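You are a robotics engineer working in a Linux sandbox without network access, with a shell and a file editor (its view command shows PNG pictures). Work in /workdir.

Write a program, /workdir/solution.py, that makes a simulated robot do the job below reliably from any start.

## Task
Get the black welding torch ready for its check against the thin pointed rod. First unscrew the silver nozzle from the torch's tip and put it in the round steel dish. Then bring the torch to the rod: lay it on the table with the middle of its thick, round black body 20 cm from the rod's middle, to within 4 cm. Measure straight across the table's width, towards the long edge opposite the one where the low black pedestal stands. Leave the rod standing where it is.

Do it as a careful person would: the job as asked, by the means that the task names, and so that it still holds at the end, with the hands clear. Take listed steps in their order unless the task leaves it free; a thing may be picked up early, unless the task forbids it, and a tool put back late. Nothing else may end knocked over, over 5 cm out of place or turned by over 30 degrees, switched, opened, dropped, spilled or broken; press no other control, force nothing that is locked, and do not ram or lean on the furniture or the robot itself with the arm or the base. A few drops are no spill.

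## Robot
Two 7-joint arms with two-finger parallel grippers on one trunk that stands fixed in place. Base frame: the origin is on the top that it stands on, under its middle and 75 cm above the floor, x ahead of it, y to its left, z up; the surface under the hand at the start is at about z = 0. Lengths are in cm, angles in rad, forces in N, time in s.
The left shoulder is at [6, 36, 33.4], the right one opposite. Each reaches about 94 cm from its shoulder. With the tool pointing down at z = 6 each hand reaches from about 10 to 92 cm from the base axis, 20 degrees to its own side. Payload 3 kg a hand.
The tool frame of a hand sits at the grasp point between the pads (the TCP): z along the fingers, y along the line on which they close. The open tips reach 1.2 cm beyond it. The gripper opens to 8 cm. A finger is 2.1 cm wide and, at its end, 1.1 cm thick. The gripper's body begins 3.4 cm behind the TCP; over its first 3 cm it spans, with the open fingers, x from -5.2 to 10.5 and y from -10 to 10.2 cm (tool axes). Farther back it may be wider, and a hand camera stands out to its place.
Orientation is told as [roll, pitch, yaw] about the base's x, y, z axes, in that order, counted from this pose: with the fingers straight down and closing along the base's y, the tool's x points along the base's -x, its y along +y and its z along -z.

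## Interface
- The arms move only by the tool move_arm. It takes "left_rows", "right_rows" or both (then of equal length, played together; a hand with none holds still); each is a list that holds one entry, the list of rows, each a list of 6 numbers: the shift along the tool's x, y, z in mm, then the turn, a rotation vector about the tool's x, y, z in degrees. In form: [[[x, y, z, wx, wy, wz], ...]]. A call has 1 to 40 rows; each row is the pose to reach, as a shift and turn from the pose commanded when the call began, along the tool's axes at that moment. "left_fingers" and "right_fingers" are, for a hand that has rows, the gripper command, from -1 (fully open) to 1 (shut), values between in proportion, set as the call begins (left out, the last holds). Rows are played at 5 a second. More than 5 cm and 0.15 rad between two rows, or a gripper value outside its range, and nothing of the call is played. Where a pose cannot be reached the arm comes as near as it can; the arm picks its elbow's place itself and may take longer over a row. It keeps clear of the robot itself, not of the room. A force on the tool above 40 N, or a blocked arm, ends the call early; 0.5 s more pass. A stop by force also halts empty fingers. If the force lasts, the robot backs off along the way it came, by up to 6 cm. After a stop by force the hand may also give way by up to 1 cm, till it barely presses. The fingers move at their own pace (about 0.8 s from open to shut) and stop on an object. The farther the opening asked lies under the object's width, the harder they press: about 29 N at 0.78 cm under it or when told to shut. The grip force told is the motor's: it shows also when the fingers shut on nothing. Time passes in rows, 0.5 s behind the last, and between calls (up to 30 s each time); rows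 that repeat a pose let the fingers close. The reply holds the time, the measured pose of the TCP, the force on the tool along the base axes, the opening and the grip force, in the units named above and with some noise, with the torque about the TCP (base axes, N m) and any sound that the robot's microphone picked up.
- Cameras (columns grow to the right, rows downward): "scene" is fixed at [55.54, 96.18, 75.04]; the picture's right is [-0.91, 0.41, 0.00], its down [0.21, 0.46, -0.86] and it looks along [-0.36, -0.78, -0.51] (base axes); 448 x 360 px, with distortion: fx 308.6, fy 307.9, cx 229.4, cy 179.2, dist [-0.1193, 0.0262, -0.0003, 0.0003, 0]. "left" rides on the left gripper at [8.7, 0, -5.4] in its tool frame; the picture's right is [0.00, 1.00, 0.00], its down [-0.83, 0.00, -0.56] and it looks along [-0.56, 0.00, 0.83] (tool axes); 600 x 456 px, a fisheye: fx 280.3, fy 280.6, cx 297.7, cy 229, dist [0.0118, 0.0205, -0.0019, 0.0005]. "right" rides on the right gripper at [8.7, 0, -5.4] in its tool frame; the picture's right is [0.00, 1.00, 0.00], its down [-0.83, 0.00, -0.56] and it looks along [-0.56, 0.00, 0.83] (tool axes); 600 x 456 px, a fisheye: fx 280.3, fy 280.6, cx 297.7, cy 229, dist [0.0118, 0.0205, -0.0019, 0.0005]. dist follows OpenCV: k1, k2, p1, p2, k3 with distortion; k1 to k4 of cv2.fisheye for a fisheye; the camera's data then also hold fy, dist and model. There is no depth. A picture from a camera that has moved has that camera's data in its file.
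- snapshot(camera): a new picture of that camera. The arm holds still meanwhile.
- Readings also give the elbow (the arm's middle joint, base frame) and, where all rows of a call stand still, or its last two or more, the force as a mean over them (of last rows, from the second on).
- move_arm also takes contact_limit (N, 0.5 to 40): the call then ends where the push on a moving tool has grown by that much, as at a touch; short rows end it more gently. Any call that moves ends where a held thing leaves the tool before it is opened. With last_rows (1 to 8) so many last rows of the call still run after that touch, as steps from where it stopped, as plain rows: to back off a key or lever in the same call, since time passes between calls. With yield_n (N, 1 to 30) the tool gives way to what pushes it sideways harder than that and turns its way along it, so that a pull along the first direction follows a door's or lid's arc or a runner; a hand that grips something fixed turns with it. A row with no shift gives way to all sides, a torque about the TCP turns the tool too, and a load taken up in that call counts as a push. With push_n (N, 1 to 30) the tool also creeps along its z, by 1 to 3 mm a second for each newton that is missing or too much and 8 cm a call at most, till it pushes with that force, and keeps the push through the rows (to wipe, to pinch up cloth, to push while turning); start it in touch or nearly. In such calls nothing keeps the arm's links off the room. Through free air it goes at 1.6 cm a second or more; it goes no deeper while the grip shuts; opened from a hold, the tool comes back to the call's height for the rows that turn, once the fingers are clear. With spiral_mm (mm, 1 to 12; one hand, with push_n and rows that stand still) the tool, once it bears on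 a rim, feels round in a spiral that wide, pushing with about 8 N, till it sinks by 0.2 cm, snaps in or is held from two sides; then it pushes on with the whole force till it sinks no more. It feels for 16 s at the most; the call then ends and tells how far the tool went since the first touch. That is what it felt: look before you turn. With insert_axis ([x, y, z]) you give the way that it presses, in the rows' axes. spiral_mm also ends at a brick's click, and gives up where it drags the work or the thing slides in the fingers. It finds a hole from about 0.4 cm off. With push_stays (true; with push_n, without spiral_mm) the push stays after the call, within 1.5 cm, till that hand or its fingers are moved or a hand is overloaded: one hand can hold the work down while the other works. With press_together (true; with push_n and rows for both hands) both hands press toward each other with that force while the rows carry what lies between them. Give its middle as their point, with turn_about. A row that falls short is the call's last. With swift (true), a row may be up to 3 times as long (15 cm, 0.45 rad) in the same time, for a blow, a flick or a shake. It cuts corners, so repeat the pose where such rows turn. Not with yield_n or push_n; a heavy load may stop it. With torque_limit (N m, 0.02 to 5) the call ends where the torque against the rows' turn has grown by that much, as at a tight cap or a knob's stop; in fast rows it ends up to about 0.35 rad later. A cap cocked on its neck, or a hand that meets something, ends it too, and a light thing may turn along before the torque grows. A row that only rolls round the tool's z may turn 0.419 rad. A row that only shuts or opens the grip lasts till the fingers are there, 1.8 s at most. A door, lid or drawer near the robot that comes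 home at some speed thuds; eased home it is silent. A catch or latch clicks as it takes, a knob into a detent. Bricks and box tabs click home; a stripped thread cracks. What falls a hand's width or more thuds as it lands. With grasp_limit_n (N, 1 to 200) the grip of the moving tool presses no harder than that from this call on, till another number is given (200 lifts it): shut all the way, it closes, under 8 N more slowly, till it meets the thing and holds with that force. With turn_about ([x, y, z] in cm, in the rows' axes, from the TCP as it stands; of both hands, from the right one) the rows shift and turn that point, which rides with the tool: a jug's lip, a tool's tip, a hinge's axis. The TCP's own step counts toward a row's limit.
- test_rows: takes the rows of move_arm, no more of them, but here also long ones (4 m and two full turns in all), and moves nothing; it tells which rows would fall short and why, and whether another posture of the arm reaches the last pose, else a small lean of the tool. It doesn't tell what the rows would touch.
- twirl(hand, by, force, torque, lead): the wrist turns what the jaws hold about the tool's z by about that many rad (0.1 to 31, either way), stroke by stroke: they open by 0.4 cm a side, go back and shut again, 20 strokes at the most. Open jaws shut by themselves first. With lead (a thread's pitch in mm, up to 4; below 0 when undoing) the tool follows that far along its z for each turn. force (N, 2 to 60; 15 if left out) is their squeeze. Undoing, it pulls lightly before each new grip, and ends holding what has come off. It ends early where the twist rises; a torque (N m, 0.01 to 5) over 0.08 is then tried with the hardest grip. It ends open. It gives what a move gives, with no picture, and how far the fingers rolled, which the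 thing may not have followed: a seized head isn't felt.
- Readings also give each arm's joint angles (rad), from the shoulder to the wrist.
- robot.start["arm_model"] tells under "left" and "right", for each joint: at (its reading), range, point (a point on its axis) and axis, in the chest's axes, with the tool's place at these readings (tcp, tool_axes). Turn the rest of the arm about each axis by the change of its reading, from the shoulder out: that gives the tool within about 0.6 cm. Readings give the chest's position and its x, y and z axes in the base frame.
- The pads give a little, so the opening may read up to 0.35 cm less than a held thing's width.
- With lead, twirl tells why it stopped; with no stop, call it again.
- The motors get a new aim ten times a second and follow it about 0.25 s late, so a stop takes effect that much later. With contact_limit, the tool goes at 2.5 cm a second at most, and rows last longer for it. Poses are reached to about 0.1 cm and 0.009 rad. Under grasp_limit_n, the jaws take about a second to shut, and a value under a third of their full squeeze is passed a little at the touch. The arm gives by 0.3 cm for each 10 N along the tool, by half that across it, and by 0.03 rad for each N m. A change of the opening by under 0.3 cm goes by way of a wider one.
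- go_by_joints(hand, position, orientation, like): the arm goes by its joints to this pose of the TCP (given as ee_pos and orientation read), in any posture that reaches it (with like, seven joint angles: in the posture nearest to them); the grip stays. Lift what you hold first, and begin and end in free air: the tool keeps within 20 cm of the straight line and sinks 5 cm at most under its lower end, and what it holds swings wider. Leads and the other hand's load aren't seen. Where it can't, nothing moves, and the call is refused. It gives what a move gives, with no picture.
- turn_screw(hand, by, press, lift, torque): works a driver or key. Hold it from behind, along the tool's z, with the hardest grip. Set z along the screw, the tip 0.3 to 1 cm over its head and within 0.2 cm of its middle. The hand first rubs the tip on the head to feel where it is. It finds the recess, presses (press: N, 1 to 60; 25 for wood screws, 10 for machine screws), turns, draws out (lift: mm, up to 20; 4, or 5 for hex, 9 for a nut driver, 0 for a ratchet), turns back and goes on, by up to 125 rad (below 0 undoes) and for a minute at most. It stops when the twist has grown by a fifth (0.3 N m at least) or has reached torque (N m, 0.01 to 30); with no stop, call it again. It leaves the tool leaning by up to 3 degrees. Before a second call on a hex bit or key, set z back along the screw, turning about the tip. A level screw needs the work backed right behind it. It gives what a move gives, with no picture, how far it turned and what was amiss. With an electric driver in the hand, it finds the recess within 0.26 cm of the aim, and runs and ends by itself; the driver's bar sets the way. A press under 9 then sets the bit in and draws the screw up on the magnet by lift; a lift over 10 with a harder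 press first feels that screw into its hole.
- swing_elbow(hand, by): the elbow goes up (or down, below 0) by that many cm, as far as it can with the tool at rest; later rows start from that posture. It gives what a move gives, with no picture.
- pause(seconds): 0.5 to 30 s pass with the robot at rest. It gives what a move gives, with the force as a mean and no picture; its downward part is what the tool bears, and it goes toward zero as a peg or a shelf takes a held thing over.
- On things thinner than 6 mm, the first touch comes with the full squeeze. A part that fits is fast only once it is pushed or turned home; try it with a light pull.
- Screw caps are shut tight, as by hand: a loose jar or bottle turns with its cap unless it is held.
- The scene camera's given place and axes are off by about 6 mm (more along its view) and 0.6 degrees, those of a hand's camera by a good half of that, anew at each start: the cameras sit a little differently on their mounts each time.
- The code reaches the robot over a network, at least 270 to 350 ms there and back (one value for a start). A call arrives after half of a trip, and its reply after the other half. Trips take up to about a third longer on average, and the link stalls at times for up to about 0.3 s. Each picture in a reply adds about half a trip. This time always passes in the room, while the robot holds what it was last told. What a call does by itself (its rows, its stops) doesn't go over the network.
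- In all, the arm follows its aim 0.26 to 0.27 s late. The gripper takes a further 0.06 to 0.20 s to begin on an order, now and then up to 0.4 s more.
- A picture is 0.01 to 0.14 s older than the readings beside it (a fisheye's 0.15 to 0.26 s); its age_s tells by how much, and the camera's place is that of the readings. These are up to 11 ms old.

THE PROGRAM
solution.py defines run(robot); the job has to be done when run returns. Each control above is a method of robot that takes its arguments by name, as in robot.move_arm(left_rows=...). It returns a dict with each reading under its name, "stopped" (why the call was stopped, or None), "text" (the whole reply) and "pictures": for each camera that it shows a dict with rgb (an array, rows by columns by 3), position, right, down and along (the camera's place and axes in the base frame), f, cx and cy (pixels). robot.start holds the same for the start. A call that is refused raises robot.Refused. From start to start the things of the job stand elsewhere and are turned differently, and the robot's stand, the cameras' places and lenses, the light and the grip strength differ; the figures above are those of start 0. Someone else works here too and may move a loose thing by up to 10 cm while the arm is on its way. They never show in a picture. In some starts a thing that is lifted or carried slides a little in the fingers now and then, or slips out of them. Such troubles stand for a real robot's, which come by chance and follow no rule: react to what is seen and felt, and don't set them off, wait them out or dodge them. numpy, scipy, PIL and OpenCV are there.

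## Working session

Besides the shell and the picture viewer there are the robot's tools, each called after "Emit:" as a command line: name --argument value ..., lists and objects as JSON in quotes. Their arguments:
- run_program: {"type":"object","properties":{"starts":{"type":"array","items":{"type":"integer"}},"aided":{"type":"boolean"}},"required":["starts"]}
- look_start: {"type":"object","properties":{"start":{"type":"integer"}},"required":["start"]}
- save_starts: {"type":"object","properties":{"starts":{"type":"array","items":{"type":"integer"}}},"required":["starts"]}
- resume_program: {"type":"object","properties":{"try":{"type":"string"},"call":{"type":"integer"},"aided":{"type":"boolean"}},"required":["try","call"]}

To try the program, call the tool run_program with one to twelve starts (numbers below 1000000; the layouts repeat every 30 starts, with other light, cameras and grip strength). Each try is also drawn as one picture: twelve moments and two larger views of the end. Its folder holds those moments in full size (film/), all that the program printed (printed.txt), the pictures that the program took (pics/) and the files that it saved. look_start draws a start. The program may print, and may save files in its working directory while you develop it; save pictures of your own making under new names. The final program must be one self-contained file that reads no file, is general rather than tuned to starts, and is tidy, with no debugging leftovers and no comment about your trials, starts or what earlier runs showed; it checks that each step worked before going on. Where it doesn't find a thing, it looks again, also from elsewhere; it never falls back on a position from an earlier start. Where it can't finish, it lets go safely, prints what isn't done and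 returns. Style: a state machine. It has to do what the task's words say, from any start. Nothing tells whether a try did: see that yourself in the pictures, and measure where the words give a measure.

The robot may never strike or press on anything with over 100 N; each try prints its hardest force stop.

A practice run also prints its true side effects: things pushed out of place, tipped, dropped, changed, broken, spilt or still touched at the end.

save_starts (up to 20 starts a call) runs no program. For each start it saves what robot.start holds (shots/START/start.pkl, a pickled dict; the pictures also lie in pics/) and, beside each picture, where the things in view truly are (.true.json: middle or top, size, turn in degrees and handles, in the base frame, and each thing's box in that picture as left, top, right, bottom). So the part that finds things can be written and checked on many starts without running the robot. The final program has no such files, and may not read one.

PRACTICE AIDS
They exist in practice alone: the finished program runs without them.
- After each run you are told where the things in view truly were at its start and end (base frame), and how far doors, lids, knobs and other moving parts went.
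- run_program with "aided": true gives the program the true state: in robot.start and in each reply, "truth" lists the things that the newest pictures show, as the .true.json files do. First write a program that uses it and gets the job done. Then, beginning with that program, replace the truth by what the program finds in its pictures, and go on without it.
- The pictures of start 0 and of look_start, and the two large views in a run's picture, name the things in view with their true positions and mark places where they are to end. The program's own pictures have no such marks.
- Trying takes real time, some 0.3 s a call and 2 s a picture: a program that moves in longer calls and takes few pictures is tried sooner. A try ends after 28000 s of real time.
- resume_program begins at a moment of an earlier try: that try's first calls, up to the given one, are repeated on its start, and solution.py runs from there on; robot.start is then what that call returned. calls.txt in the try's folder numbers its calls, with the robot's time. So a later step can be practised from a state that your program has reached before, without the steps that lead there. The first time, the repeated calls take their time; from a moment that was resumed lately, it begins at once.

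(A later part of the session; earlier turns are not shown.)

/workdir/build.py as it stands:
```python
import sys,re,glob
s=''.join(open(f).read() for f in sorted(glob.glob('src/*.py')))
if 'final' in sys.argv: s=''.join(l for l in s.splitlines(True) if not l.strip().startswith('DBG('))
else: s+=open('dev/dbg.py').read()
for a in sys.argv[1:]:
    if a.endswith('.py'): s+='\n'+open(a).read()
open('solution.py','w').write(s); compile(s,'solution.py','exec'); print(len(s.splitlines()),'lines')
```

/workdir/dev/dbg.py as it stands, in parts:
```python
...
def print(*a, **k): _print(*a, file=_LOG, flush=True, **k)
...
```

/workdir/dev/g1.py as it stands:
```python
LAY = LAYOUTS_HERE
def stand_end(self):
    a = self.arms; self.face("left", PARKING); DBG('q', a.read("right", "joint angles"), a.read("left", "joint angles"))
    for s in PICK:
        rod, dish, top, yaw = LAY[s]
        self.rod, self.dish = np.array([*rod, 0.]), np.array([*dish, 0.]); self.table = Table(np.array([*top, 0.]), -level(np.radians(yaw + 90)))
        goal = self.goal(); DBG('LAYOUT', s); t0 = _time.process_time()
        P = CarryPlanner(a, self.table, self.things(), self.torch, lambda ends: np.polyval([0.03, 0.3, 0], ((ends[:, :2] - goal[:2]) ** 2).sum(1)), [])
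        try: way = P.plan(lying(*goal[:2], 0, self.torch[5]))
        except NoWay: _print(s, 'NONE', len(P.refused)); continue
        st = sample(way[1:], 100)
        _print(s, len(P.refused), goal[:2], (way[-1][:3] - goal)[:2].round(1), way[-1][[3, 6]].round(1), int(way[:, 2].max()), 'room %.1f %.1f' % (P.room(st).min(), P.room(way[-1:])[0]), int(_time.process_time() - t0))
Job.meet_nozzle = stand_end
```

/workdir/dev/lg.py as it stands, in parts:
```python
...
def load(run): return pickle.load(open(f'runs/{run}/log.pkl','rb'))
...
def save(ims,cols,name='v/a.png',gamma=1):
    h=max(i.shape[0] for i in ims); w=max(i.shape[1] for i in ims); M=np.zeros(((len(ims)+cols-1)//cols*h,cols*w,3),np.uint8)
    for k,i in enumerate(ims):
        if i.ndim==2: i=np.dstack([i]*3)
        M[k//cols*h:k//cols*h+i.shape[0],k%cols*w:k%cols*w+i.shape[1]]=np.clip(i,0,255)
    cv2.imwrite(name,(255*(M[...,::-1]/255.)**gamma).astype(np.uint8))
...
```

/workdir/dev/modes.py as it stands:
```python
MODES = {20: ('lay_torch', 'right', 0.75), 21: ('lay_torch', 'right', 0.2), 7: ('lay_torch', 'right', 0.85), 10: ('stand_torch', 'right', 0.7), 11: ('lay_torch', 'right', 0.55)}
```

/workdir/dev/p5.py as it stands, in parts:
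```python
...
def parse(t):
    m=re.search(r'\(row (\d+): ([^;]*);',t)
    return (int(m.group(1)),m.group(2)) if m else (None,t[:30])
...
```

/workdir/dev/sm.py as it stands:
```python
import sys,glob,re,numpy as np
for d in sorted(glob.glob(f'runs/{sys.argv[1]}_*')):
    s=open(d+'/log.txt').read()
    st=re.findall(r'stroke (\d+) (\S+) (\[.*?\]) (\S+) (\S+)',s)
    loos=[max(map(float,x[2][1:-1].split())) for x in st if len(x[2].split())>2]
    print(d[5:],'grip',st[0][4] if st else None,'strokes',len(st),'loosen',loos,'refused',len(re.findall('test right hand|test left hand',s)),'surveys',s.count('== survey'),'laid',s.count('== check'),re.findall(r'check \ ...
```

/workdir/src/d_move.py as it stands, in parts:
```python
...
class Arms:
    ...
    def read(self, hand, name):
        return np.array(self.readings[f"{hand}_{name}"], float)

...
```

Emit:
run_program --starts '[532,562,553,539,545,540,508,511,512,513,514,517]' --aided true

```text
start 532: the program ran to its end; ended at 339 s after 140 calls; force stops 0; side effects: none; picture: runs/081_start532/film.png
truly, at the start (base frame, cm): welding torch middle [46.9, -21.4, 3.9], turned -19.0 degrees; gas nozzle middle [42.4, -5.9, 1.1], turned -19.0 degrees; steel parts dish middle [43.8, 23.9, 2.1], turned 155.0 degrees; welding table top top [25.0, 15.0, 0.0], turned -90.0 degrees; contact tip middle [42.7, 21.5, 1.7], turned -100.0 degrees; contact tip middle [43.4, 23.1, 1.7], turned -105.0 degrees; contact tip middle [44.1, 24.6, 1.7], turned -110.0 degrees; contact tip middle [44.9, 26.2, 1.7], turned -115.0 degrees
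truly, at the end (base frame, cm): welding torch middle [10.7, 4.6, 3.2], turned -147.0 degrees; gas nozzle middle [46.1, 23.3, 2.4], turned -25.0 degrees; steel parts dish middle [43.8, 23.9, 2.1], turned 155.0 degrees; welding table top top [25.0, 15.0, 0.0], turned -90.0 degrees; thin pointed rod middle [22.6, 10.4, 6.9], turned -78.0 degrees; contact tip middle [42.7, 21.5, 1.7], turned -100.0 degrees; contact tip middle [43.4, 23.1, 1.7], turned -105.0 degrees; contact tip middle [44.9, 26.2, 1.7], turned -115.0 degrees; contact tip middle [44.1, 24.6, 1.7], turned -110.0 degrees
    check [ 3.46  9.62  4.9  -0.17  1.7   1.7   0.  ] [22.28 10.37  0.  ] 1.33

start 562: the program ran to its end; ended at 356 s after 147 calls; force stops 0; side effects: none; picture: runs/081_start562/film.png
truly, at the start (base frame, cm): welding torch middle [46.9, -21.4, 3.9], turned -19.0 degrees; gas nozzle middle [42.4, -5.9, 1.1], turned -19.0 degrees; steel parts dish middle [43.8, 23.9, 2.1], turned 155.0 degrees; welding table top top [25.0, 15.0, 0.0], turned -90.0 degrees; contact tip middle [44.9, 26.2, 1.7], turned -115.0 degrees; contact tip middle [44.1, 24.6, 1.7], turned -110.0 degrees; contact tip middle [43.4, 23.1, 1.7], turned -105.0 degrees; contact tip middle [42.7, 21.5, 1.7], turned -100.0 degrees
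truly, at the end (base frame, cm): welding torch middle [10.6, 4.5, 3.2], turned -144.0 degrees; gas nozzle middle [46.4, 23.4, 2.4], turned -25.0 degrees; steel parts dish middle [43.8, 23.9, 2.1], turned 155.0 degrees; welding table top top [25.0, 15.0, 0.0], turned -90.0 degrees; thin pointed rod middle [22.6, 10.4, 6.9], turned -78.0 degrees; contact tip middle [42.7, 21.5, 1.7], turned -100.0 degrees; contact tip middle [44.9, 26.2, 1.7], turned -115.0 degrees; contact tip middle [43.4, 23.1, 1.7], turned -105.0 degrees; contact tip middle [44.1, 24.6, 1.7], turned -110.0 degrees
    check [ 2.96  9.55  4.9  -0.2   1.69  1.72  0.  ] [22.47 10.24  0.  ] 0.85

start 553: the program ran to its end; ended at 360 s after 155 calls; force stops 0; side effects: none; picture: runs/081_start553/film.png
truly, at the start (base frame, cm): welding torch middle [51.9, -21.4, 3.9], turned -19.0 degrees; gas nozzle middle [47.4, -5.9, 1.1], turned -19.0 degrees; steel parts dish middle [54.0, 33.3, 2.1], turned -44.0 degrees; welding table top top [30.0, 15.0, 0.0], turned -90.0 degrees; contact tip middle [52.3, 31.5, 1.7], turned 46.0 degrees; contact tip middle [53.4, 32.7, 1.7], turned 51.0 degrees; contact tip middle [54.6, 34.0, 1.7], turned 56.0 degrees; contact tip middle [55.8, 35.2, 1.7], turned 61.0 degrees; thin pointed rod middle [32.4, 22.0, 6.9], turned -78.0 degrees
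truly, at the end (base frame, cm): welding torch middle [20.7, 15.3, 3.2], turned -142.0 degrees; gas nozzle middle [56.3, 31.4, 2.4], turned -46.0 degrees; steel parts dish middle [54.0, 33.3, 2.1], turned -44.0 degrees; welding table top top [30.0, 15.0, 0.0], turned -90.0 degrees; thin pointed rod middle [32.4, 22.0, 6.9], turned -78.0 degrees; contact tip middle [52.3, 31.5, 1.7], turned 46.0 degrees; contact tip middle [53.5, 32.7, 1.7], turned 51.0 degrees; contact tip middle [54.6, 33.9, 1.7], turned 56.0 degrees; contact tip middle [55.8, 35.2, 1.7], turned 61.0 degrees
    check [13.   19.84  4.9  -0.15  1.69  1.7   0.  ] [32.48 21.95  0.  ] 2.14

start 539: the program ran to its end; ended at 338 s after 145 calls; force stops 0; side effects: none; picture: runs/081_start539/film.png
truly, at the start (base frame, cm): welding torch middle [46.9, -21.4, 3.9], turned -19.0 degrees; gas nozzle middle [42.4, -5.9, 1.1], turned -19.0 degrees; steel parts dish middle [40.5, 42.1, 2.1], turned -137.0 degrees; welding table top top [25.0, 15.0, 0.0], turned -90.0 degrees; contact tip middle [42.3, 40.2, 1.7], turned -32.0 degrees; contact tip middle [41.1, 41.4, 1.7], turned -37.0 degrees; contact tip middle [40.0, 42.7, 1.7], turned -42.0 degrees; contact tip middle [38.8, 43.9, 1.7], turned -47.0 degrees
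truly, at the end (base frame, cm): welding torch middle [11.7, 5.4, 3.8], turned -152.0 degrees; gas nozzle middle [42.6, 44.1, 2.4], turned 45.0 degrees; steel parts dish middle [40.5, 42.1, 2.1], turned -137.0 degrees; welding table top top [25.0, 15.0, 0.0], turned -90.0 degrees; thin pointed rod middle [24.9, 12.1, 6.9], turned -78.0 degrees; contact tip middle [42.3, 40.2, 1.7], turned -32.0 degrees; contact tip middle [41.1, 41.4, 1.7], turned -37.0 degrees; contact tip middle [40.0, 42.7, 1.7], turned -42.0 degrees; contact tip middle [38.8, 43.9, 1.7], turned -47.0 degrees
    check [ 5.03 11.86  4.9  -0.37  1.74  1.49  0.  ] [24.72 12.17  0.  ] 0.41

start 545: the program ran to its end; ended at 452 s after 176 calls; force stops 1, the hardest at 40 N; side effects: none; picture: runs/081_start545/film.png
truly, at the start (base frame, cm): welding torch middle [51.9, -21.4, 3.9], turned -19.0 degrees; gas nozzle middle [47.4, -5.9, 1.1], turned -19.0 degrees; steel parts dish middle [57.5, 8.6, 2.1], turned -80.0 degrees; welding table top top [30.0, 15.0, 0.0], turned -90.0 degrees; contact tip middle [55.0, 8.2, 1.7], turned 10.0 degrees; contact tip middle [56.7, 8.5, 1.7], turned 15.0 degrees; contact tip middle [58.4, 8.8, 1.7], turned 20.0 degrees; contact tip middle [60.1, 9.1, 1.7], turned 25.0 degrees; thin pointed rod middle [29.7, 2.1, 6.9], turned -78.0 degrees
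truly, at the end (base frame, cm): welding torch middle [11.6, -6.1, 4.6], turned 155.0 degrees; gas nozzle middle [58.6, 5.7, 2.4], turned -81.0 degrees; steel parts dish middle [57.5, 8.6, 2.1], turned -80.0 degrees; welding table top top [30.0, 15.0, 0.0], turned -90.0 degrees; thin pointed rod middle [29.7, 2.1, 6.9], turned -78.0 degrees
Trouble: the right arm was stopped: stopped in row 35 (right hand): the force on the tool passed its limit at
    check [12.33  3.    4.9  -1.36  1.77  1.37  0.  ] [29.64  2.11  0.  ] 2.85

start 540: the program ran to its end; ended at 439 s after 195 calls; force stops 0; side effects: none; picture: runs/081_start540/film.png
truly, at the start (base frame, cm): welding torch middle [48.3, -3.2, 3.9], turned 26.0 degrees; gas nozzle middle [34.1, 4.6, 1.1], turned 26.0 degrees; steel parts dish middle [20.8, 23.2, 2.1], turned 100.0 degrees; welding table top top [7.1, 7.1, 0.0], turned -45.0 degrees
truly, at the end (base frame, cm): welding torch middle [11.3, -19.7, 3.8], turned -109.0 degrees; gas nozzle middle [19.7, 20.6, 2.4], turned 88.0 degrees; steel parts dish middle [20.8, 23.2, 2.1], turned 100.0 degrees; welding table top top [7.1, 7.1, 0.0], turned -45.0 degrees
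    check [  2.3  -19.54   4.9    0.38   1.76   1.42   0.  ] [14.69 -6.67  0.  ] 0.92

start 508: the program ran to its end; ended at 393 s after 155 calls; force stops 0; side effects: none; picture: runs/081_start508/film.png
truly, at the start (base frame, cm): welding torch middle [51.9, -21.4, 3.9], turned -19.0 degrees; gas nozzle middle [47.4, -5.9, 1.1], turned -19.0 degrees; steel parts dish middle [59.0, 38.2, 2.1], turned -2.0 degrees; welding table top top [30.0, 15.0, 0.0], turned -90.0 degrees; contact tip middle [58.9, 35.7, 1.7], turned 88.0 degrees; contact tip middle [59.0, 37.4, 1.7], turned 93.0 degrees; contact tip middle [59.0, 39.1, 1.7], turned 98.0 degrees; contact tip middle [59.1, 40.8, 1.7], turned 103.0 degrees; thin pointed rod middle [29.8, 11.4, 6.9], turned -78.0 degrees
truly, at the end (base frame, cm): welding torch middle [12.8, 3.9, 3.8], turned -169.0 degrees; gas nozzle middle [62.1, 39.3, 2.4], turned -5.0 degrees; steel parts dish middle [59.0, 38.2, 2.1], turned -2.0 degrees; welding table top top [30.0, 15.0, 0.0], turned -90.0 degrees; thin pointed rod middle [29.8, 11.4, 6.9], turned -78.0 degrees; contact tip middle [59.0, 37.4, 1.7], turned 93.0 degrees; contact tip middle [59.0, 39.1, 1.7], turned 98.0 degrees; contact tip middle [58.9, 35.7, 1.7], turned 88.0 degrees; contact tip middle [59.1, 40.8, 1.7], turned 103.0 degrees
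    check [ 8.21 11.84  4.9  -0.67  1.76  1.43  0.  ] [29.45 11.33  0.  ] 1.42

start 511: the program ran to its end; ended at 346 s after 147 calls; force stops 0; side effects: none; picture: runs/081_start511/film.png
truly, at the start (base frame, cm): welding torch middle [51.9, -21.4, 3.9], turned -19.0 degrees; gas nozzle middle [47.4, -5.9, 1.1], turned -19.0 degrees; steel parts dish middle [48.1, 40.1, 2.1], turned -72.0 degrees; welding table top top [30.0, 15.0, 0.0], turned -90.0 degrees; thin pointed rod middle [34.0, 7.8, 6.9], turned -78.0 degrees; contact tip middle [47.3, 39.8, 1.7], turned 23.0 degrees; contact tip middle [45.7, 39.3, 1.7], turned 18.0 degrees; contact tip middle [49.0, 40.4, 1.7], turned 28.0 degrees; contact tip middle [50.6, 40.9, 1.7], turned 33.0 degrees
truly, at the end (base frame, cm): welding torch middle [16.7, -1.5, 3.8], turned 178.0 degrees; gas nozzle middle [49.4, 35.9, 2.4], turned -77.0 degrees; steel parts dish middle [48.1, 40.1, 2.1], turned -72.0 degrees; welding table top top [30.0, 15.0, 0.0], turned -90.0 degrees; thin pointed rod middle [34.0, 7.8, 6.9], turned -78.0 degrees; contact tip middle [45.7, 39.3, 1.7], turned 18.0 degrees; contact tip middle [47.4, 39.8, 1.7], turned 23.0 degrees; contact tip middle [49.0, 40.3, 1.7], turned 28.0 degrees; contact tip middle [50.6, 40.9, 1.7], turned 33.0 degrees
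    check [14.13  7.28  4.9  -0.89  1.76  1.41  0.  ] [33.99  8.01  0.  ] 0.56

start 512: the program ran to its end; ended at 367 s after 151 calls; force stops 0; side effects: none; picture: runs/081_start512/film.png
truly, at the start (base frame, cm): welding torch middle [51.9, -26.4, 3.9], turned -19.0 degrees; gas nozzle middle [47.4, -10.9, 1.1], turned -19.0 degrees; steel parts dish middle [49.1, 41.7, 2.1], turned 82.0 degrees; welding table top top [30.0, 10.0, 0.0], turned -90.0 degrees; thin pointed rod middle [33.1, -3.0, 6.9], turned -78.0 degrees; contact tip middle [51.6, 41.4, 1.7], turned 172.0 degrees; contact tip middle [49.9, 41.6, 1.7], turned 177.0 degrees; contact tip middle [48.2, 41.8, 1.7], turned -178.0 degrees; contact tip middle [46.5, 42.0, 1.7], turned -173.0 degrees
truly, at the end (base frame, cm): welding torch middle [19.7, 3.8, 3.8], turned -59.0 degrees; gas nozzle middle [51.3, 44.2, 2.4], turned 55.0 degrees; steel parts dish middle [49.1, 41.7, 2.1], turned 82.0 degrees; welding table top top [30.0, 10.0, 0.0], turned -90.0 degrees; thin pointed rod middle [33.1, -3.0, 6.9], turned -78.0 degrees; contact tip middle [46.5, 42.0, 1.7], turned -173.0 degrees; contact tip middle [48.2, 41.8, 1.7], turned -178.0 degrees
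    check [13.94 -3.24  4.9   1.26  1.76  1.42  0.  ] [33.26 -3.04  0.  ] 0.73

start 513: the program ran to its end; ended at 335 s after 141 calls; force stops 0; side effects: none; picture: runs/081_start513/film.png
truly, at the start (base frame, cm): welding torch middle [51.9, -26.4, 3.9], turned -19.0 degrees; gas nozzle middle [47.4, -10.9, 1.1], turned -19.0 degrees; steel parts dish middle [57.5, 9.4, 2.1], turned -112.0 degrees; welding table top top [30.0, 10.0, 0.0], turned -90.0 degrees; contact tip middle [58.3, 9.1, 1.7], turned -12.0 degrees; contact tip middle [59.9, 8.4, 1.7], turned -7.0 degrees; contact tip middle [56.8, 9.7, 1.7], turned -17.0 degrees; contact tip middle [55.2, 10.3, 1.7], turned -22.0 degrees; thin pointed rod middle [30.4, -13.8, 6.9], turned -78.0 degrees
truly, at the end (base frame, cm): welding torch middle [18.9, -9.3, 3.8], turned -82.0 degrees; gas nozzle middle [59.4, 13.0, 2.4], turned 70.0 degrees; steel parts dish middle [57.5, 9.4, 2.1], turned -112.0 degrees; welding table top top [30.0, 10.0, 0.0], turned -90.0 degrees; thin pointed rod middle [30.4, -13.8, 6.9], turned -78.0 degrees; contact tip middle [55.2, 10.3, 1.7], turned -22.0 degrees
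    check [ 10.98 -13.68   4.9    0.86   1.76   1.41   0.  ] [ 30.24 -13.81   0.  ] 0.73

start 514: the program ran to its end; ended at 362 s after 156 calls; force stops 0; side effects: none; picture: runs/081_start514/film.png
truly, at the start (base frame, cm): welding torch middle [51.9, -26.4, 3.9], turned -19.0 degrees; gas nozzle middle [47.4, -10.9, 1.1], turned -19.0 degrees; steel parts dish middle [28.6, 25.9, 2.1], turned -159.0 degrees; welding table top top [30.0, 10.0, 0.0], turned -90.0 degrees; thin pointed rod middle [31.5, -5.4, 6.9], turned -78.0 degrees
truly, at the end (base frame, cm): welding torch middle [19.8, -1.5, 3.8], turned -76.0 degrees; gas nozzle middle [31.3, 27.5, 2.4], turned -164.0 degrees; steel parts dish middle [28.6, 25.8, 2.1], turned -159.0 degrees; welding table top top [30.0, 10.0, 0.0], turned -90.0 degrees; thin pointed rod middle [31.5, -5.4, 6.9], turned -78.0 degrees; contact tip middle [29.6, 23.4, 1.7], turned -54.0 degrees; contact tip middle [28.9, 25.0, 1.7], turned -59.0 degrees; contact tip middle [28.3, 26.6, 1.7], turned -64.0 degrees; contact tip middle [27.7, 28.2, 1.7], turned -69.0 degrees
    check [12.19 -6.57  4.9   0.96  1.76  1.42  0.  ] [31.38 -5.48  0.  ] 1.14

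start 517: the program ran to its end; ended at 369 s after 156 calls; force stops 0; side effects: none; picture: runs/081_start517/film.png
truly, at the start (base frame, cm): welding torch middle [51.9, -26.4, 3.9], turned -19.0 degrees; gas nozzle middle [47.4, -10.9, 1.1], turned -19.0 degrees; steel parts dish middle [55.3, 32.3, 2.1], turned 152.0 degrees; welding table top top [30.0, 10.0, 0.0], turned -90.0 degrees; contact tip middle [54.1, 30.0, 1.7], turned -103.0 degrees; contact tip middle [54.9, 31.5, 1.7], turned -108.0 degrees; contact tip middle [55.7, 33.0, 1.7], turned -113.0 degrees; contact tip middle [56.5, 34.5, 1.7], turned -118.0 degrees; thin pointed rod middle [37.5, 3.0, 6.9], turned -78.0 degrees
truly, at the end (base frame, cm): welding torch middle [24.8, 8.8, 3.8], turned -72.0 degrees; gas nozzle middle [57.8, 31.4, 2.4], turned -29.0 degrees; steel parts dish middle [55.3, 32.3, 2.1], turned 152.0 degrees; welding table top top [30.0, 10.0, 0.0], turned -90.0 degrees; thin pointed rod middle [37.5, 3.0, 6.9], turned -78.0 degrees; contact tip middle [55.7, 33.0, 1.7], turned -113.0 degrees; contact tip middle [54.9, 31.5, 1.7], turned -108.0 degrees; contact tip middle [56.5, 34.5, 1.7], turned -118.0 degrees; contact tip middle [54.1, 30.0, 1.7], turned -103.0 degrees
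    check [17.82  3.17  4.9   1.03  1.76  1.42  0.  ] [37.48  2.92  0.  ] 0.52
```

```bash
cd /workdir && python3 dev/sm.py 081 | cut -c1-150; sed -n '/== lay_torch/,$p' runs/081_start545/log.txt | grep -v "reach " | cut -c1-220 | head -50; echo ------; grep -v "reach \|bear\|pull\|drawn\|stroke" runs/081_start540/log.txt | cut -c1-200 | head -90
```

```text
081_start508 grip 26.9 strokes 13 loosen [0.32, 0.03] refused 0 surveys 2 laid 1 ['1.42'] []
081_start511 grip 24.9 strokes 13 loosen [0.38, 0.02] refused 0 surveys 2 laid 1 ['0.56'] []
081_start512 grip 30.9 strokes 15 loosen [0.16, 0.01] refused 0 surveys 2 laid 1 ['0.73'] []
081_start513 grip 23.7 strokes 13 loosen [0.36, 0.01] refused 0 surveys 2 laid 1 ['0.73'] []
081_start514 grip 36.5 strokes 14 loosen [0.34, 0.03] refused 0 surveys 2 laid 1 ['1.14'] []
081_start517 grip 23.5 strokes 15 loosen [0.31, 0.01] refused 0 surveys 2 laid 1 ['0.52'] []
081_start532 grip 36.1 strokes 12 loosen [0.39, 0.03] refused 0 surveys 2 laid 1 ['1.33'] []
081_start539 grip 24.5 strokes 13 loosen [0.37, 0.01] refused 0 surveys 2 laid 1 ['0.41'] []
081_start540 grip 39.9 strokes 17 loosen [0.37, 0.03] refused 0 surveys 3 laid 1 ['0.92'] []
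081_start545 grip 31.6 strokes 13 loosen [0.36, 0.02] refused 2 surveys 3 laid 1 ['2.85'] ['the right arm was stopped: stopped in row 35 (right hand):
081_start553 grip 33.3 strokes 13 loosen [0.3, 0.05] refused 1 surveys 2 laid 1 ['2.14'] []
081_start562 grip 42.7 strokes 13 loosen [0.42, 0.02] refused 0 surveys 2 laid 1 ['0.85'] []
== lay_torch call 129 t 288.3
    carry [[45.7, -16.3, 10.5, 1.2, 0.5], [35.2, -30.1, 11.1, -0.3, 1.8], [19.8, 1.7, 8.4, -1.2, 1.8]] [11.92  2.37  4.9  -1.32  1.78  1.42 -0.24] score -12.59 104
    test every row is i h
    lifted [  0.    0.3 -12.7] [-0.01  0.01  0.02] 3.65
    stop 133 move_arm stopped in row 35 (right hand): the force on the tool passed its limit at 40 N (the readin
Trouble: the right arm was stopped: stopped in row 35 (right hand): the force on the tool passed its limit at 40 N (the readings are from after the stop); the commanded pose is now the measured one
== recover call 134 t 330.6
    stop 136 move_arm stopped in row 12 (right hand): the force on the tool changed by as much as was asked; the
      bear [ -0.9   0.2 -12. ] [ 47.96 -19.03  13.21]
      bear [ 0.6  0.8 -6.3] [ 47.93 -18.95  13.13]
    back off right [1.9, 4.3, 25.4, 109.8]
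    test every row is i h
== survey call 141 t 349.6
      TRUE welding torch [ 51.4 -18.7  14.8] -10.0 42
      fit [29.8  2.   0. ] 0.9 0.26
      fit [57.49  8.62  0.  ] 0.67 0.16
      fit [ 48.1  -18.37   6.65   1.74   0.     1.42   0.  ] 0.54 0.17
== take_torch call 150 t 363.9
    sight [ 47.77 -17.88   6.65   1.81   0.     1.42   0.  ] 0.74 moved [-0.33  0.49  0.    0.07]
    sight [ 47.76 -17.56   6.65   1.73   0.     1.42   0.  ] 0.58 moved [-0.01  0.32  0.   -0.01]
    at nut [ 0.12 -0.07  0.14] [ 0.1 -2.3  2. ]
    shut [-0.97  1.06 -3.74] 3.65 32.4
== lay_torch call 158 t 388.8
    carry [[42.7, -27.5, 10.6, 1.1, 0.9], [26.0, -11.0, 10.5, -0.3, 1.3], [20.0, 4.1, 8.4, -1.4, 1.8]] [11.86  3.07  4.9  -1.26  1.77  1.42 -0.05] score -12.17 90
    test right hand wou (row 32: joint 5, 7 at its end (1 is at the shoulder); short by 0.4 cm
    carry [[52.3, -32.5, 11.3, 1.5, 0.4], [29.4, -15.7, 20.3, 0.2, 1.2], [21.5, -0.9, 8.4, -0.9, 1.8]] [11.93  2.74  4.9  -1.28  1.77  1.42 -0.05] score -14.3 113
    test every row is i h
    lifted [ -0.5   0.  -12.1] [ 0.02 -0.07  0.03] 3.65
    carried [ -0.2   0.4 -12.2] [-0.08 -0.75 -0.02] 3.61
    stop 165 move_arm stopped in row 7 (right hand): the force on the tool changed by as much as was asked; the 
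    touched [ 0.02  0.03 -0.19] [-0.5 -3.1 -3.9] 3.61
      bear [-0.5 -3.1 -3.9] [13.83 -3.42  3.4 ]
      bear [ 0.9 -8.4  5.5] [13.86 -3.44  3.36]
      bear [  0.   -0.7 -12. ] [13.9  -3.35  3.49]
    back off right [0.1, 0.2, 0.3, 0.5]
    test right hand wou (row 1: the arm would meet the robot's body; short by 4.9 cm and 0.0 r
    test every row is i h
== check call 173 t 449.5
      TRUE welding torch [11.6 -6.1  4.6] 155.0 82
    sight [12.33  3.    4.9  -1.36  1.77  1.37  0.  ] 0.5 moved [ 0.39  0.26  0.   -0.09]
      fit [29.4  1.6  0. ] 0.9 0.29
    check [12.33  3.    4.9  -1.36  1.77  1.37  0.  ] [29.64  2.11  0.  ] 2.85
------
      TRUE welding torch [48.3 -3.2  3.9] 26.0 92
      TRUE gas nozzle [34.1  4.6  1.1] 26.0 92
      TRUE steel parts dish [20.8 23.2  2.1] 100.0 0
    mount [-0.19  0.25  0.1 ] 0.55
    mount [ 0.43 -0.11  0.62] 0.61
== survey call 0 t 0.0
      TRUE thin pointed rod [15.5 -5.9  6.9] -33.0 0
    table 0.74 1227.0 0.0
      fit [15.07 -5.73  0.  ] 0.89 0.26
      fit [20.62 23.07  0.  ] 0.5 0.2
      fit [54.53 -9.62  4.9   2.73  1.76  1.42  0.  ] 0.56 0.24
      rolls [0.48 0.38 0.34 0.42 0.37 0.34]
== take_torch call 9 t 11.0
    sight [55.01 -9.47  4.9   2.75  1.76  1.42  0.  ] 0.7 moved [0.5  0.11 0.   0.02]
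    sight [54.95 -9.52  4.9   2.76  1.76  1.42  0.  ] 0.62 moved [-0.06 -0.06  0.    0.  ]
    at nut [-0.04 -0.    0.05] [-0.1  0.2  0.1]
    shut [-1.38  0.85 -2.77] 3.65 40.0
== stand_torch call 17 t 37.2
    carry [[47.5, -5.3, 10.5, 1.9, 1.0], [48.4, -12.7, 10.5, 1.7, 0.4], [49.0, -15.7, 10.2, 1.6, 0.0]] [ 48.3  -19.16   6.65   1.57   0.     1.42   0.  ] score -2.48 311
    test every row is i h
    lifted [  0.    0.4 -13.5] [-0.06 -0.62 -0.02] 3.66
    carried [ -0.3   0.3 -12. ] [-0.07  0.04  0.1 ] 3.66
    stop 21 move_arm stopped in row 23 (right hand): the force on the tool changed by as much as was asked; the
    touched [-0.03 -0.08 -0.22] [ -0.4   0.  -13.2] 3.66
== meet_nozzle call 25 t 71.5
      TRUE welding torch [ 51.6 -19.7  14.8] -8.0 42
      TRUE gas nozzle [ 53.4 -20.1  31.1] -8.0 42
    nozzle [ 53.5  -20.13  31.2 ] [ 0.66 -0.1   0.74] prior [ 53.2  -19.91  31.31] [ 0.64 -0.1   0.76] 0.78
== loosen call 36 t 93.1
== unscrew call 56 t 132.0
== place_nozzle call 144 t 320.3
    REFUSED 145 go_by_joints it found no way there; nothing moved
      TRUE gas nozzle [31.1 14.1 19.6] 128.0 88
      fit [20.74 23.38  0.  ] 0.91 0.29
    dish [20.74 23.38  0.  ] [20.62 23.07  0.  ]
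    copper 215.36 0.01 0.1
      TRUE gas nozzle [25.8 17.5  9. ] 40.0 47
      fit [20.8  23.24  0.  ] 0.75 0.23
    dish [20.8  23.24  0.  ] [20.74 23.38  0.  ]
    in dish [-0.01  0.17  0.05] [-1.1 -0.1 -0.7]
      TRUE gas nozzle [19.7 20.6  2.4] 88.0 90
      in dish [19.89 20.78  2.4   0.  ] 0.81 2
== survey call 157 t 343.6
      fit [15.07 -5.73  0.  ] 0.86 0.31
      fit [20.78 23.66  0.  ] 0.56 0.15
== lay_torch call 162 t 350.0
    carry [[40.9, -20.9, 13.5, 1.3, 0.3], [31.0, -20.5, 13.1, 0.8, 1.3], [17.6, -20.4, 11.3, -0.2, 1.8]] [  2.21 -19.82   4.9   -0.03   1.78   1.42  -0.3 ] score -12.73 4
    test every row is i h
    lifted [ -0.9   0.4 -11.8] [-0.02  0.01  0.05] 3.66
    carried [ -0.1   0.3 -10.9] [-0.01 -0.7  -0.02] 3.66
    stop 169 move_arm stopped in row 3 (right hand): the force on the tool changed by as much as was asked; the 
    touched [ 0.02 -0.04  0.05] [ 1.4 -0.1 -9. ] 3.66
    back off right [4.8, 1.2, 0.5, 1.6]
    test every row is i h
== check call 174 t 407.5
      TRUE welding torch [ 11.3 -19.7   3.8] -109.0 92
    sight [  2.3  -19.54   4.9    0.38   1.76   1.42   0.  ] 0.76 moved [ 0.13  0.12  0.   -0.  ]
      fit [15.35 -6.01  0.  ] 0.68 0.4
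    check [  2.3  -19.54   4.9    0.38   1.76   1.42   0.  ] [14.69 -6.67  0.  ] 0.92
== survey call 177 t 407.5
      fit [15.07 -5.73  0.  ] 0.82 0.22
      fit [20.72 22.97  0.  ] 0.47 0.12
      fit [  2.36 -18.36   4.9    0.36   1.76   1.42   0.  ] 0.27 0.24
      fit [  2.28 -19.41   4.9    0.37   1.76   1.42   0.  ] 0.4 0.23
      rolls [0.33 0.28 0.27 0.3  0.27 0.27]
```

```bash
cd /workdir && python3 - <<'EOF'
import pickle,numpy as np
np.set_printoptions(precision=2,suppress=True,linewidth=200)
L=pickle.load(open('runs/081_start545/log.pkl','rb'))
for n,name,r in L['calls']:
    if 131<=n<=135: print(n,name,r['clock'],*[np.array(r['right_'+k]) for k in ('ee_pos','orientation','force','moment','joint angles','elbow','gripper_width')],r['stopped'])
print(L['arm_model']['right']['range'])
EOF
sed -n '131,135p' runs/081_start545/calls.txt | cut -c1-300; ls runs/081_start545/film
```

```text
132 move_arm 308.8 [ 48.01 -18.87  16.77] [ 0.01 -1.01  1.53] [  0.    0.3 -12.7] [-0.01  0.02  0.  ] [-0.85  0.18  0.96  2.55  1.3   0.9  -2.52] [ 17.85 -39.39  63.65] 3.65 None
133 move_arm 316.7 [ 37.63 -26.31   9.17] [-0.11  0.74 -0.54] [ -0.3   0.4 -12.3] [-0.31 -0.68  0.  ] [-0.61  0.32  0.7   2.5   0.17  1.07  0.51] [ 22.14 -40.77  61.07] 3.64 stopped in row 35 (right hand): the force on the tool passed its limit at 40 N (the readings are from after the stop); the commanded pose is now the measured one
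134 move_arm 330.6 [ 47.98 -19.13  17.26] [ 0.   -1.02  1.54] [  1.1  -0.2 -12.3] [-0.09 -0.01  0.01] [-0.89  0.16  0.98  2.56  1.31  0.92 -2.53] [ 17.47 -39.3   64.12] 3.64 None
135 pause 333.0 [ 47.97 -19.12  17.23] [ 0.   -1.02  1.54] [  0.   -1.5 -12.5] [-0.11  0.03 -0.01] [-0.89  0.16  0.98  2.56  1.31  0.92 -2.53] [ 17.47 -39.3   64.12] 3.64 None
[[-2.86234, 2.86234], [-1.72788, 1.72788], [-2.86234, 2.86234], [0.10472, 3.03687], [-2.86234, 2.86234], [-0.57596, 3.12414], [-3.64774, 2.07694]]
131 306.2 s test_rows
132 308.8 s move_arm
133 316.7 s move_arm
134 330.6 s move_arm
135 333.0 s pause
00_0s.png
01_24s.png
02_54s.png
03_81s.png
04_105s.png
05_137s.png
06_164s.png
07_207s.png
08_263s.png
09_331s.png
10_387s.png
11_452s.png
```

```bash
cd /workdir && ls runs/081_start545/pics | head -40; python3 - <<'EOF'
from PIL import Image
import glob
fs=sorted(glob.glob('/workdir/runs/081_start545/pics/*right.png'))
print(fs)
ims=[Image.open(f) for f in fs[1:3]]+[Image.open('/workdir/runs/081_start545/film/09_331s.png')]
W=sum(i.width for i in ims); im=Image.new('RGB',(W,max(i.height for i in ims))); x=0
for i in ims: im.paste(i,(x,0)); x+=i.width
im.save('/tmp/v.png')
EOF
```

```text
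000_left.json
000_left.png
000_right.json
000_right.png
000_scene.json
000_scene.png
002_left.json
002_left.png
004_right.json
004_right.png
007_left.json
007_left.png
010_right.json
010_right.png
011_scene.json
011_scene.png
016_right.json
016_right.png
019_right.json
019_right.png
036_left.json
036_left.png
038_left.json
038_left.png
143_left.json
143_left.png
146_left.json
146_left.png
152_left.json
152_left.png
154_left.json
154_left.png
156_left.json
156_left.png
158_left.json
158_left.png
159_scene.json
159_scene.png
176_left.json
176_left.png
['/workdir/runs/081_start545/pics/000_right.png', '/workdir/runs/081_start545/pics/004_right.png', '/workdir/runs/081_start545/pics/010_right.png', '/workdir/runs/081_start545/pics/016_right.png', '/workdir/runs/081_start545/pics/019_right.png', '/workdir/runs/081_start545/pics/178_right.png', '/workdir/runs/081_start545/pics/182_right.png', '/workdir/runs/081_start545/pics/187_right.png', '/workdir/runs/081_start545/pics/189_right.png', '/workdir/runs/081_start545/pics/210_right.png']
```

View /tmp/v.png

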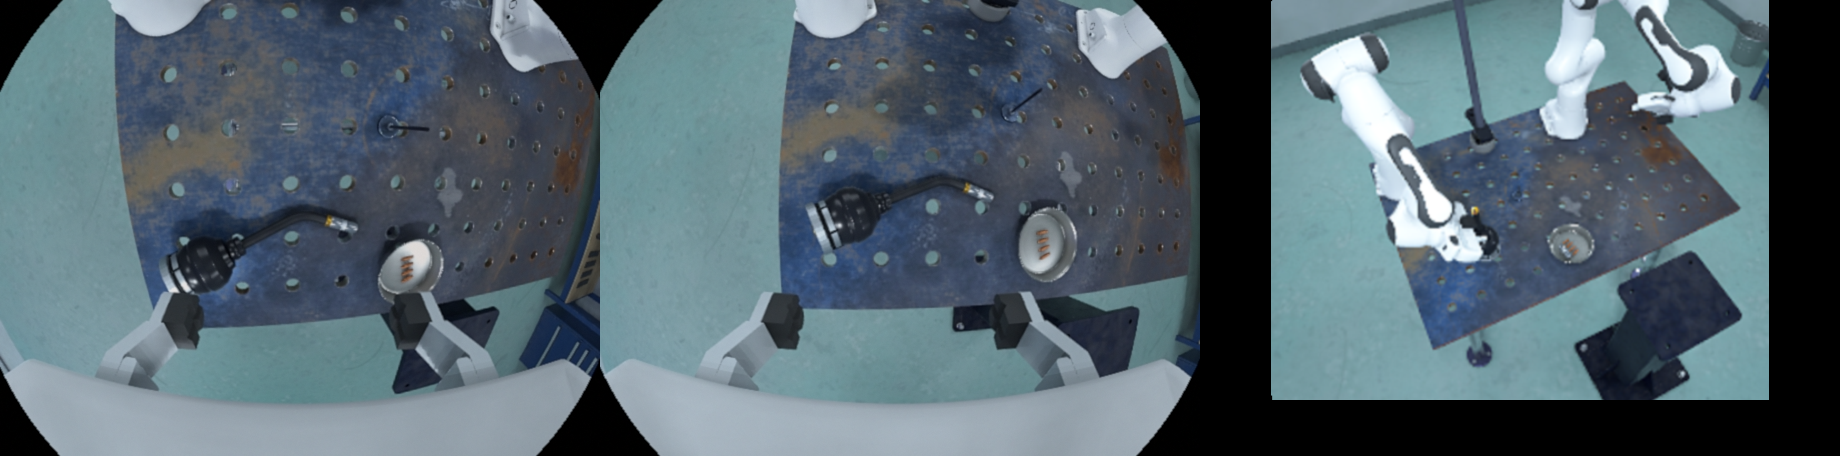

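```bash
cd /workdir && python3 - <<'EOF'
import glob,re,collections
n=0;C=collections.defaultdict(list)
for d in sorted(glob.glob('runs/*/log.txt')):
    r=int(d[5:8])
    if r<60: continue
    s=open(d).read()
    if 'MODE' in s or 'LAYOUT' in s or '== place_nozzle' not in s and 'Trouble' not in s: continue
    n+=1
    state=None
    for l in s.splitlines():
        if l.startswith('=='): state=l.split()[1]
        if l.startswith('Trouble'):
            C[(state,re.sub(r'row \d+','row',l[9:110]))].append(d[5:-8].replace('_start',':'))
        if l.startswith('Not done'): C[('END',l)].append(d[5:-8].replace('_start',':'))
print(n)
for k,v in sorted(C.items(),key=lambda kv:kv[0][0]): print(k,len(v),' '.join(v[-6:]))
EOF
```

```text
60
('END', 'Not done: the torch does not lie at its place by the rod.') 4 060:202 066:306 071:353 078:502
('END', 'Not done: the nozzle is not seen in the dish.') 1 066:306
('lay_torch', 'there is no free way for the torch') 8 060:202 060:202 066:322 078:502 078:502 078:502
('lay_torch', 'the right arm fell short of its way') 1 066:305
('lay_torch', 'the torch does not get down to the table') 1 071:332
('lay_torch', 'the right arm was stopped: stopped in row (right hand): the held thing left the tool; the commande') 2 071:353 078:523
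('lay_torch', 'the right arm was stopped: stopped in row (right hand): the force on the tool passed its limit at ') 2 074:332 081:545
('loosen', 'the nozzle does not come loose') 1 078:502
('place_nozzle', 'the left arm finds no free way') 1 066:300
('place_nozzle', 'the dish is not where it was seen') 4 066:306 066:306 066:306 066:306
('recover', 'the right hand cannot be drawn back') 3 066:305 066:305 066:305
('take_torch', 'the right arm finds no free way') 4 068:335 071:353 071:353 071:353
('take_torch', "the right hand missed the torch's nut") 1 069:203
('unscrew', 'the left hand was stopped in a stroke') 1 071:354
```

```bash
cd /workdir && python3 - <<'EOF'
import glob,re
for d in sorted(glob.glob('runs/*/log.txt')):
    s=open(d).read()
    if 'MODE' in s: continue
    out=[]
    for name in ('steel parts dish','thin pointed rod'):
        t=re.findall('TRUE '+name+r' (\[.*?\])',s)
        if len(t)>1: out.append((name,t))
    first=s.split('== stand_torch')[0]
    t=re.findall(r'TRUE welding torch (\[.*?\])',first)
    if len(t)>1: out.append(('torch',t))
    if out: print(d[5:-8],out)
EOF
```

```text
(no output)
```

```bash
cd /workdir && python3 build.py final && (python3 -m pyflakes solution.py || true) 2>&1 | head; grep -n "DBG\|print(" solution.py; awk 'length>130' solution.py | wc -l; awk 'length>140 {print FILENAME": "FNR": "length}' solution.py; python3 - <<'EOF'
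import ast,collections
t=ast.parse(open('/workdir/solution.py').read())
src=open('/workdir/solution.py').read()
import re
for f in ast.walk(t):
    if isinstance(f,ast.FunctionDef):
        st={n.id for n in ast.walk(f) if isinstance(n,ast.Name) and isinstance(n.ctx,ast.Store)}|{a.arg for a in f.args.args}
        ld={n.id for n in ast.walk(f) if isinstance(n,ast.Name) and isinstance(n.ctx,ast.Load)}
        u=st-ld-{'_','self'}
        if u: print(f.name,u)
        if len(re.findall(r'\b'+f.name+r'\b',src))<2: print('unused fn',f.name)
for n in t.body:
    if isinstance(n,ast.Assign):
        for x in ast.walk(n.targets[0]):
            if isinstance(x,ast.Name) and len(re.findall(r'\b'+x.id+r'\b',src))<2: print('unused',x.id)
EOF
```

```text
1318 lines
python3.13: No module named pyflakes
920:                print(f"Trouble: {trouble}")
927:            print("Not done: the nozzle is not seen in the dish.")
929:            print("Not done: the torch does not lie at its place by the rod.")
13
solution.py: 1259: 141
unused fn bearing
```

```bash
cd /workdir && grep -n "bearing" dev/dbg.py dev/lg.py dev/g1.py dev/modes.py dev/f4.py | head -3; awk 'length>128 {print FILENAME":"FNR": "$0}' src/*.py | grep -v "DBG("
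```

```text
src/c_see.py:14:         self.layers["dull"] = 5 * np.maximum(self.layers["green"] - np.quantile(self.layers["green"], 0.3), 0) - self.layers["light"]
src/c_see.py:122:         side = unit(np.cross(Z, line - view.eye)) * np.maximum(0.8, np.linalg.norm(line - view.eye, axis=-1, keepdims=True) / 90)
src/c_see.py:126:     maps = [cv2.GaussianBlur(cv2.dilate(votes(view, points, 0.2).clip(0) ** 2, np.ones((3, 3))), (0, 0), 1.0) ** 0.5 for view in views]
src/c_see.py:240:         x, y, heading = (part.ravel() for part in np.meshgrid(middle[0] + near, middle[1] + near, np.arange(0, 2 * np.pi, 0.08)))
src/c_see.py:263:     blobs = sum(soft(view.at("dull", spots[:, None] + 3.2 * around) - view.at("dull", spots[:, None] + 0.5 * around), 0.4).mean(1)
src/c_see.py:290:             streaks = cv2.GaussianBlur(np.tanh(0.6 * np.hypot(cv2.Sobel(light, -1, 1, 0), cv2.Sobel(light, -1, 0, 1))), (0, 0), 1)
src/d_move.py:224:         apart = [np.linalg.norm((stances - failed) * STANCE_SCALE, axis=-1).min(-1) for failed in self.blocked + self.refused[-12:]]
src/d_move.py:225:         return 0.8 * np.maximum(nearness, 0) + sum(2 * np.exp(-(distance / 5) ** 2) + np.exp(-(distance / 15) ** 2) for distance in apart)
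src/d_move.py:233:         crowding = 3 * np.exp(-np.maximum(tightest, 0)) + 6 * np.maximum(0.2 - tightest, 0) + 3 * np.exp(-room.clip(-3) / 3).mean(1)
src/d_move.py:285:             ways = np.vstack([parents, self.complete(free, ways[:, -1] + noise[:, -1] * stance_of(0.7, 0.7, heading=0.12, lean=0.1))])
src/e_job.py:96:         spots = clear_spots(self.table.points(0.7) + Z, 1, TRUNK + self.torch_shape() + [(self.dish, self.dish, DISH_RADIUS - 1)])
src/e_job.py:269:         hold, _ = choices[arms.reach("right", [[holding(hold, *away), holding(hold, 9), holding(hold)] for hold, away in choices],
src/e_job.py:271:                                      [abs(hold[6]) - 0.2 * np.cos(hold[3] - WORK_HEADING) - away[0] / 20 for hold, away in choices])]
src/e_job.py:289:         self.carry(goal, lambda ends: 0.3 * np.linalg.norm((ends - goal)[:, :2], axis=1) + 20 * (1 - np.cos(ends[:, 3] - goal[3])))
src/e_job.py:331:                 self.arms.move("left", [crosswise(self.nozzle, self.stroke_start + STROKE / 2, out=8)], length=0.5, contact_limit=8)
src/e_job.py:347:         choices = [(middle + Z * (3.5 + 0.9 * tilt), axis * side, tilt, copper) for middle, axis, copper in free_places(view, self.dish)
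src/e_job.py:384:         side, tilt = choices[arms.reach("left", [path(*choice) for choice in choices], obstacles, costs=[0.6 * tilt for _, tilt in choices])]
src/e_job.py:388:         found = find_nozzle_in_dish(views, self.dish) if in_dish else find_nozzle(views, grid(middle, 3, 0.4).reshape(-1, 3) + Z)
src/e_job.py:405:         self.carry(lying(*goal[:2], 0, self.torch[5]), lambda ends: np.polyval([0.03, 0.3, 0], ((ends[:, :2] - goal[:2]) ** 2).sum(1)))
src/e_job.py:438:                 arms.probe("left", paths[arms.reach("left", paths, self.things() + self.torch_shape())], length=0.5, contact_limit=4)
```

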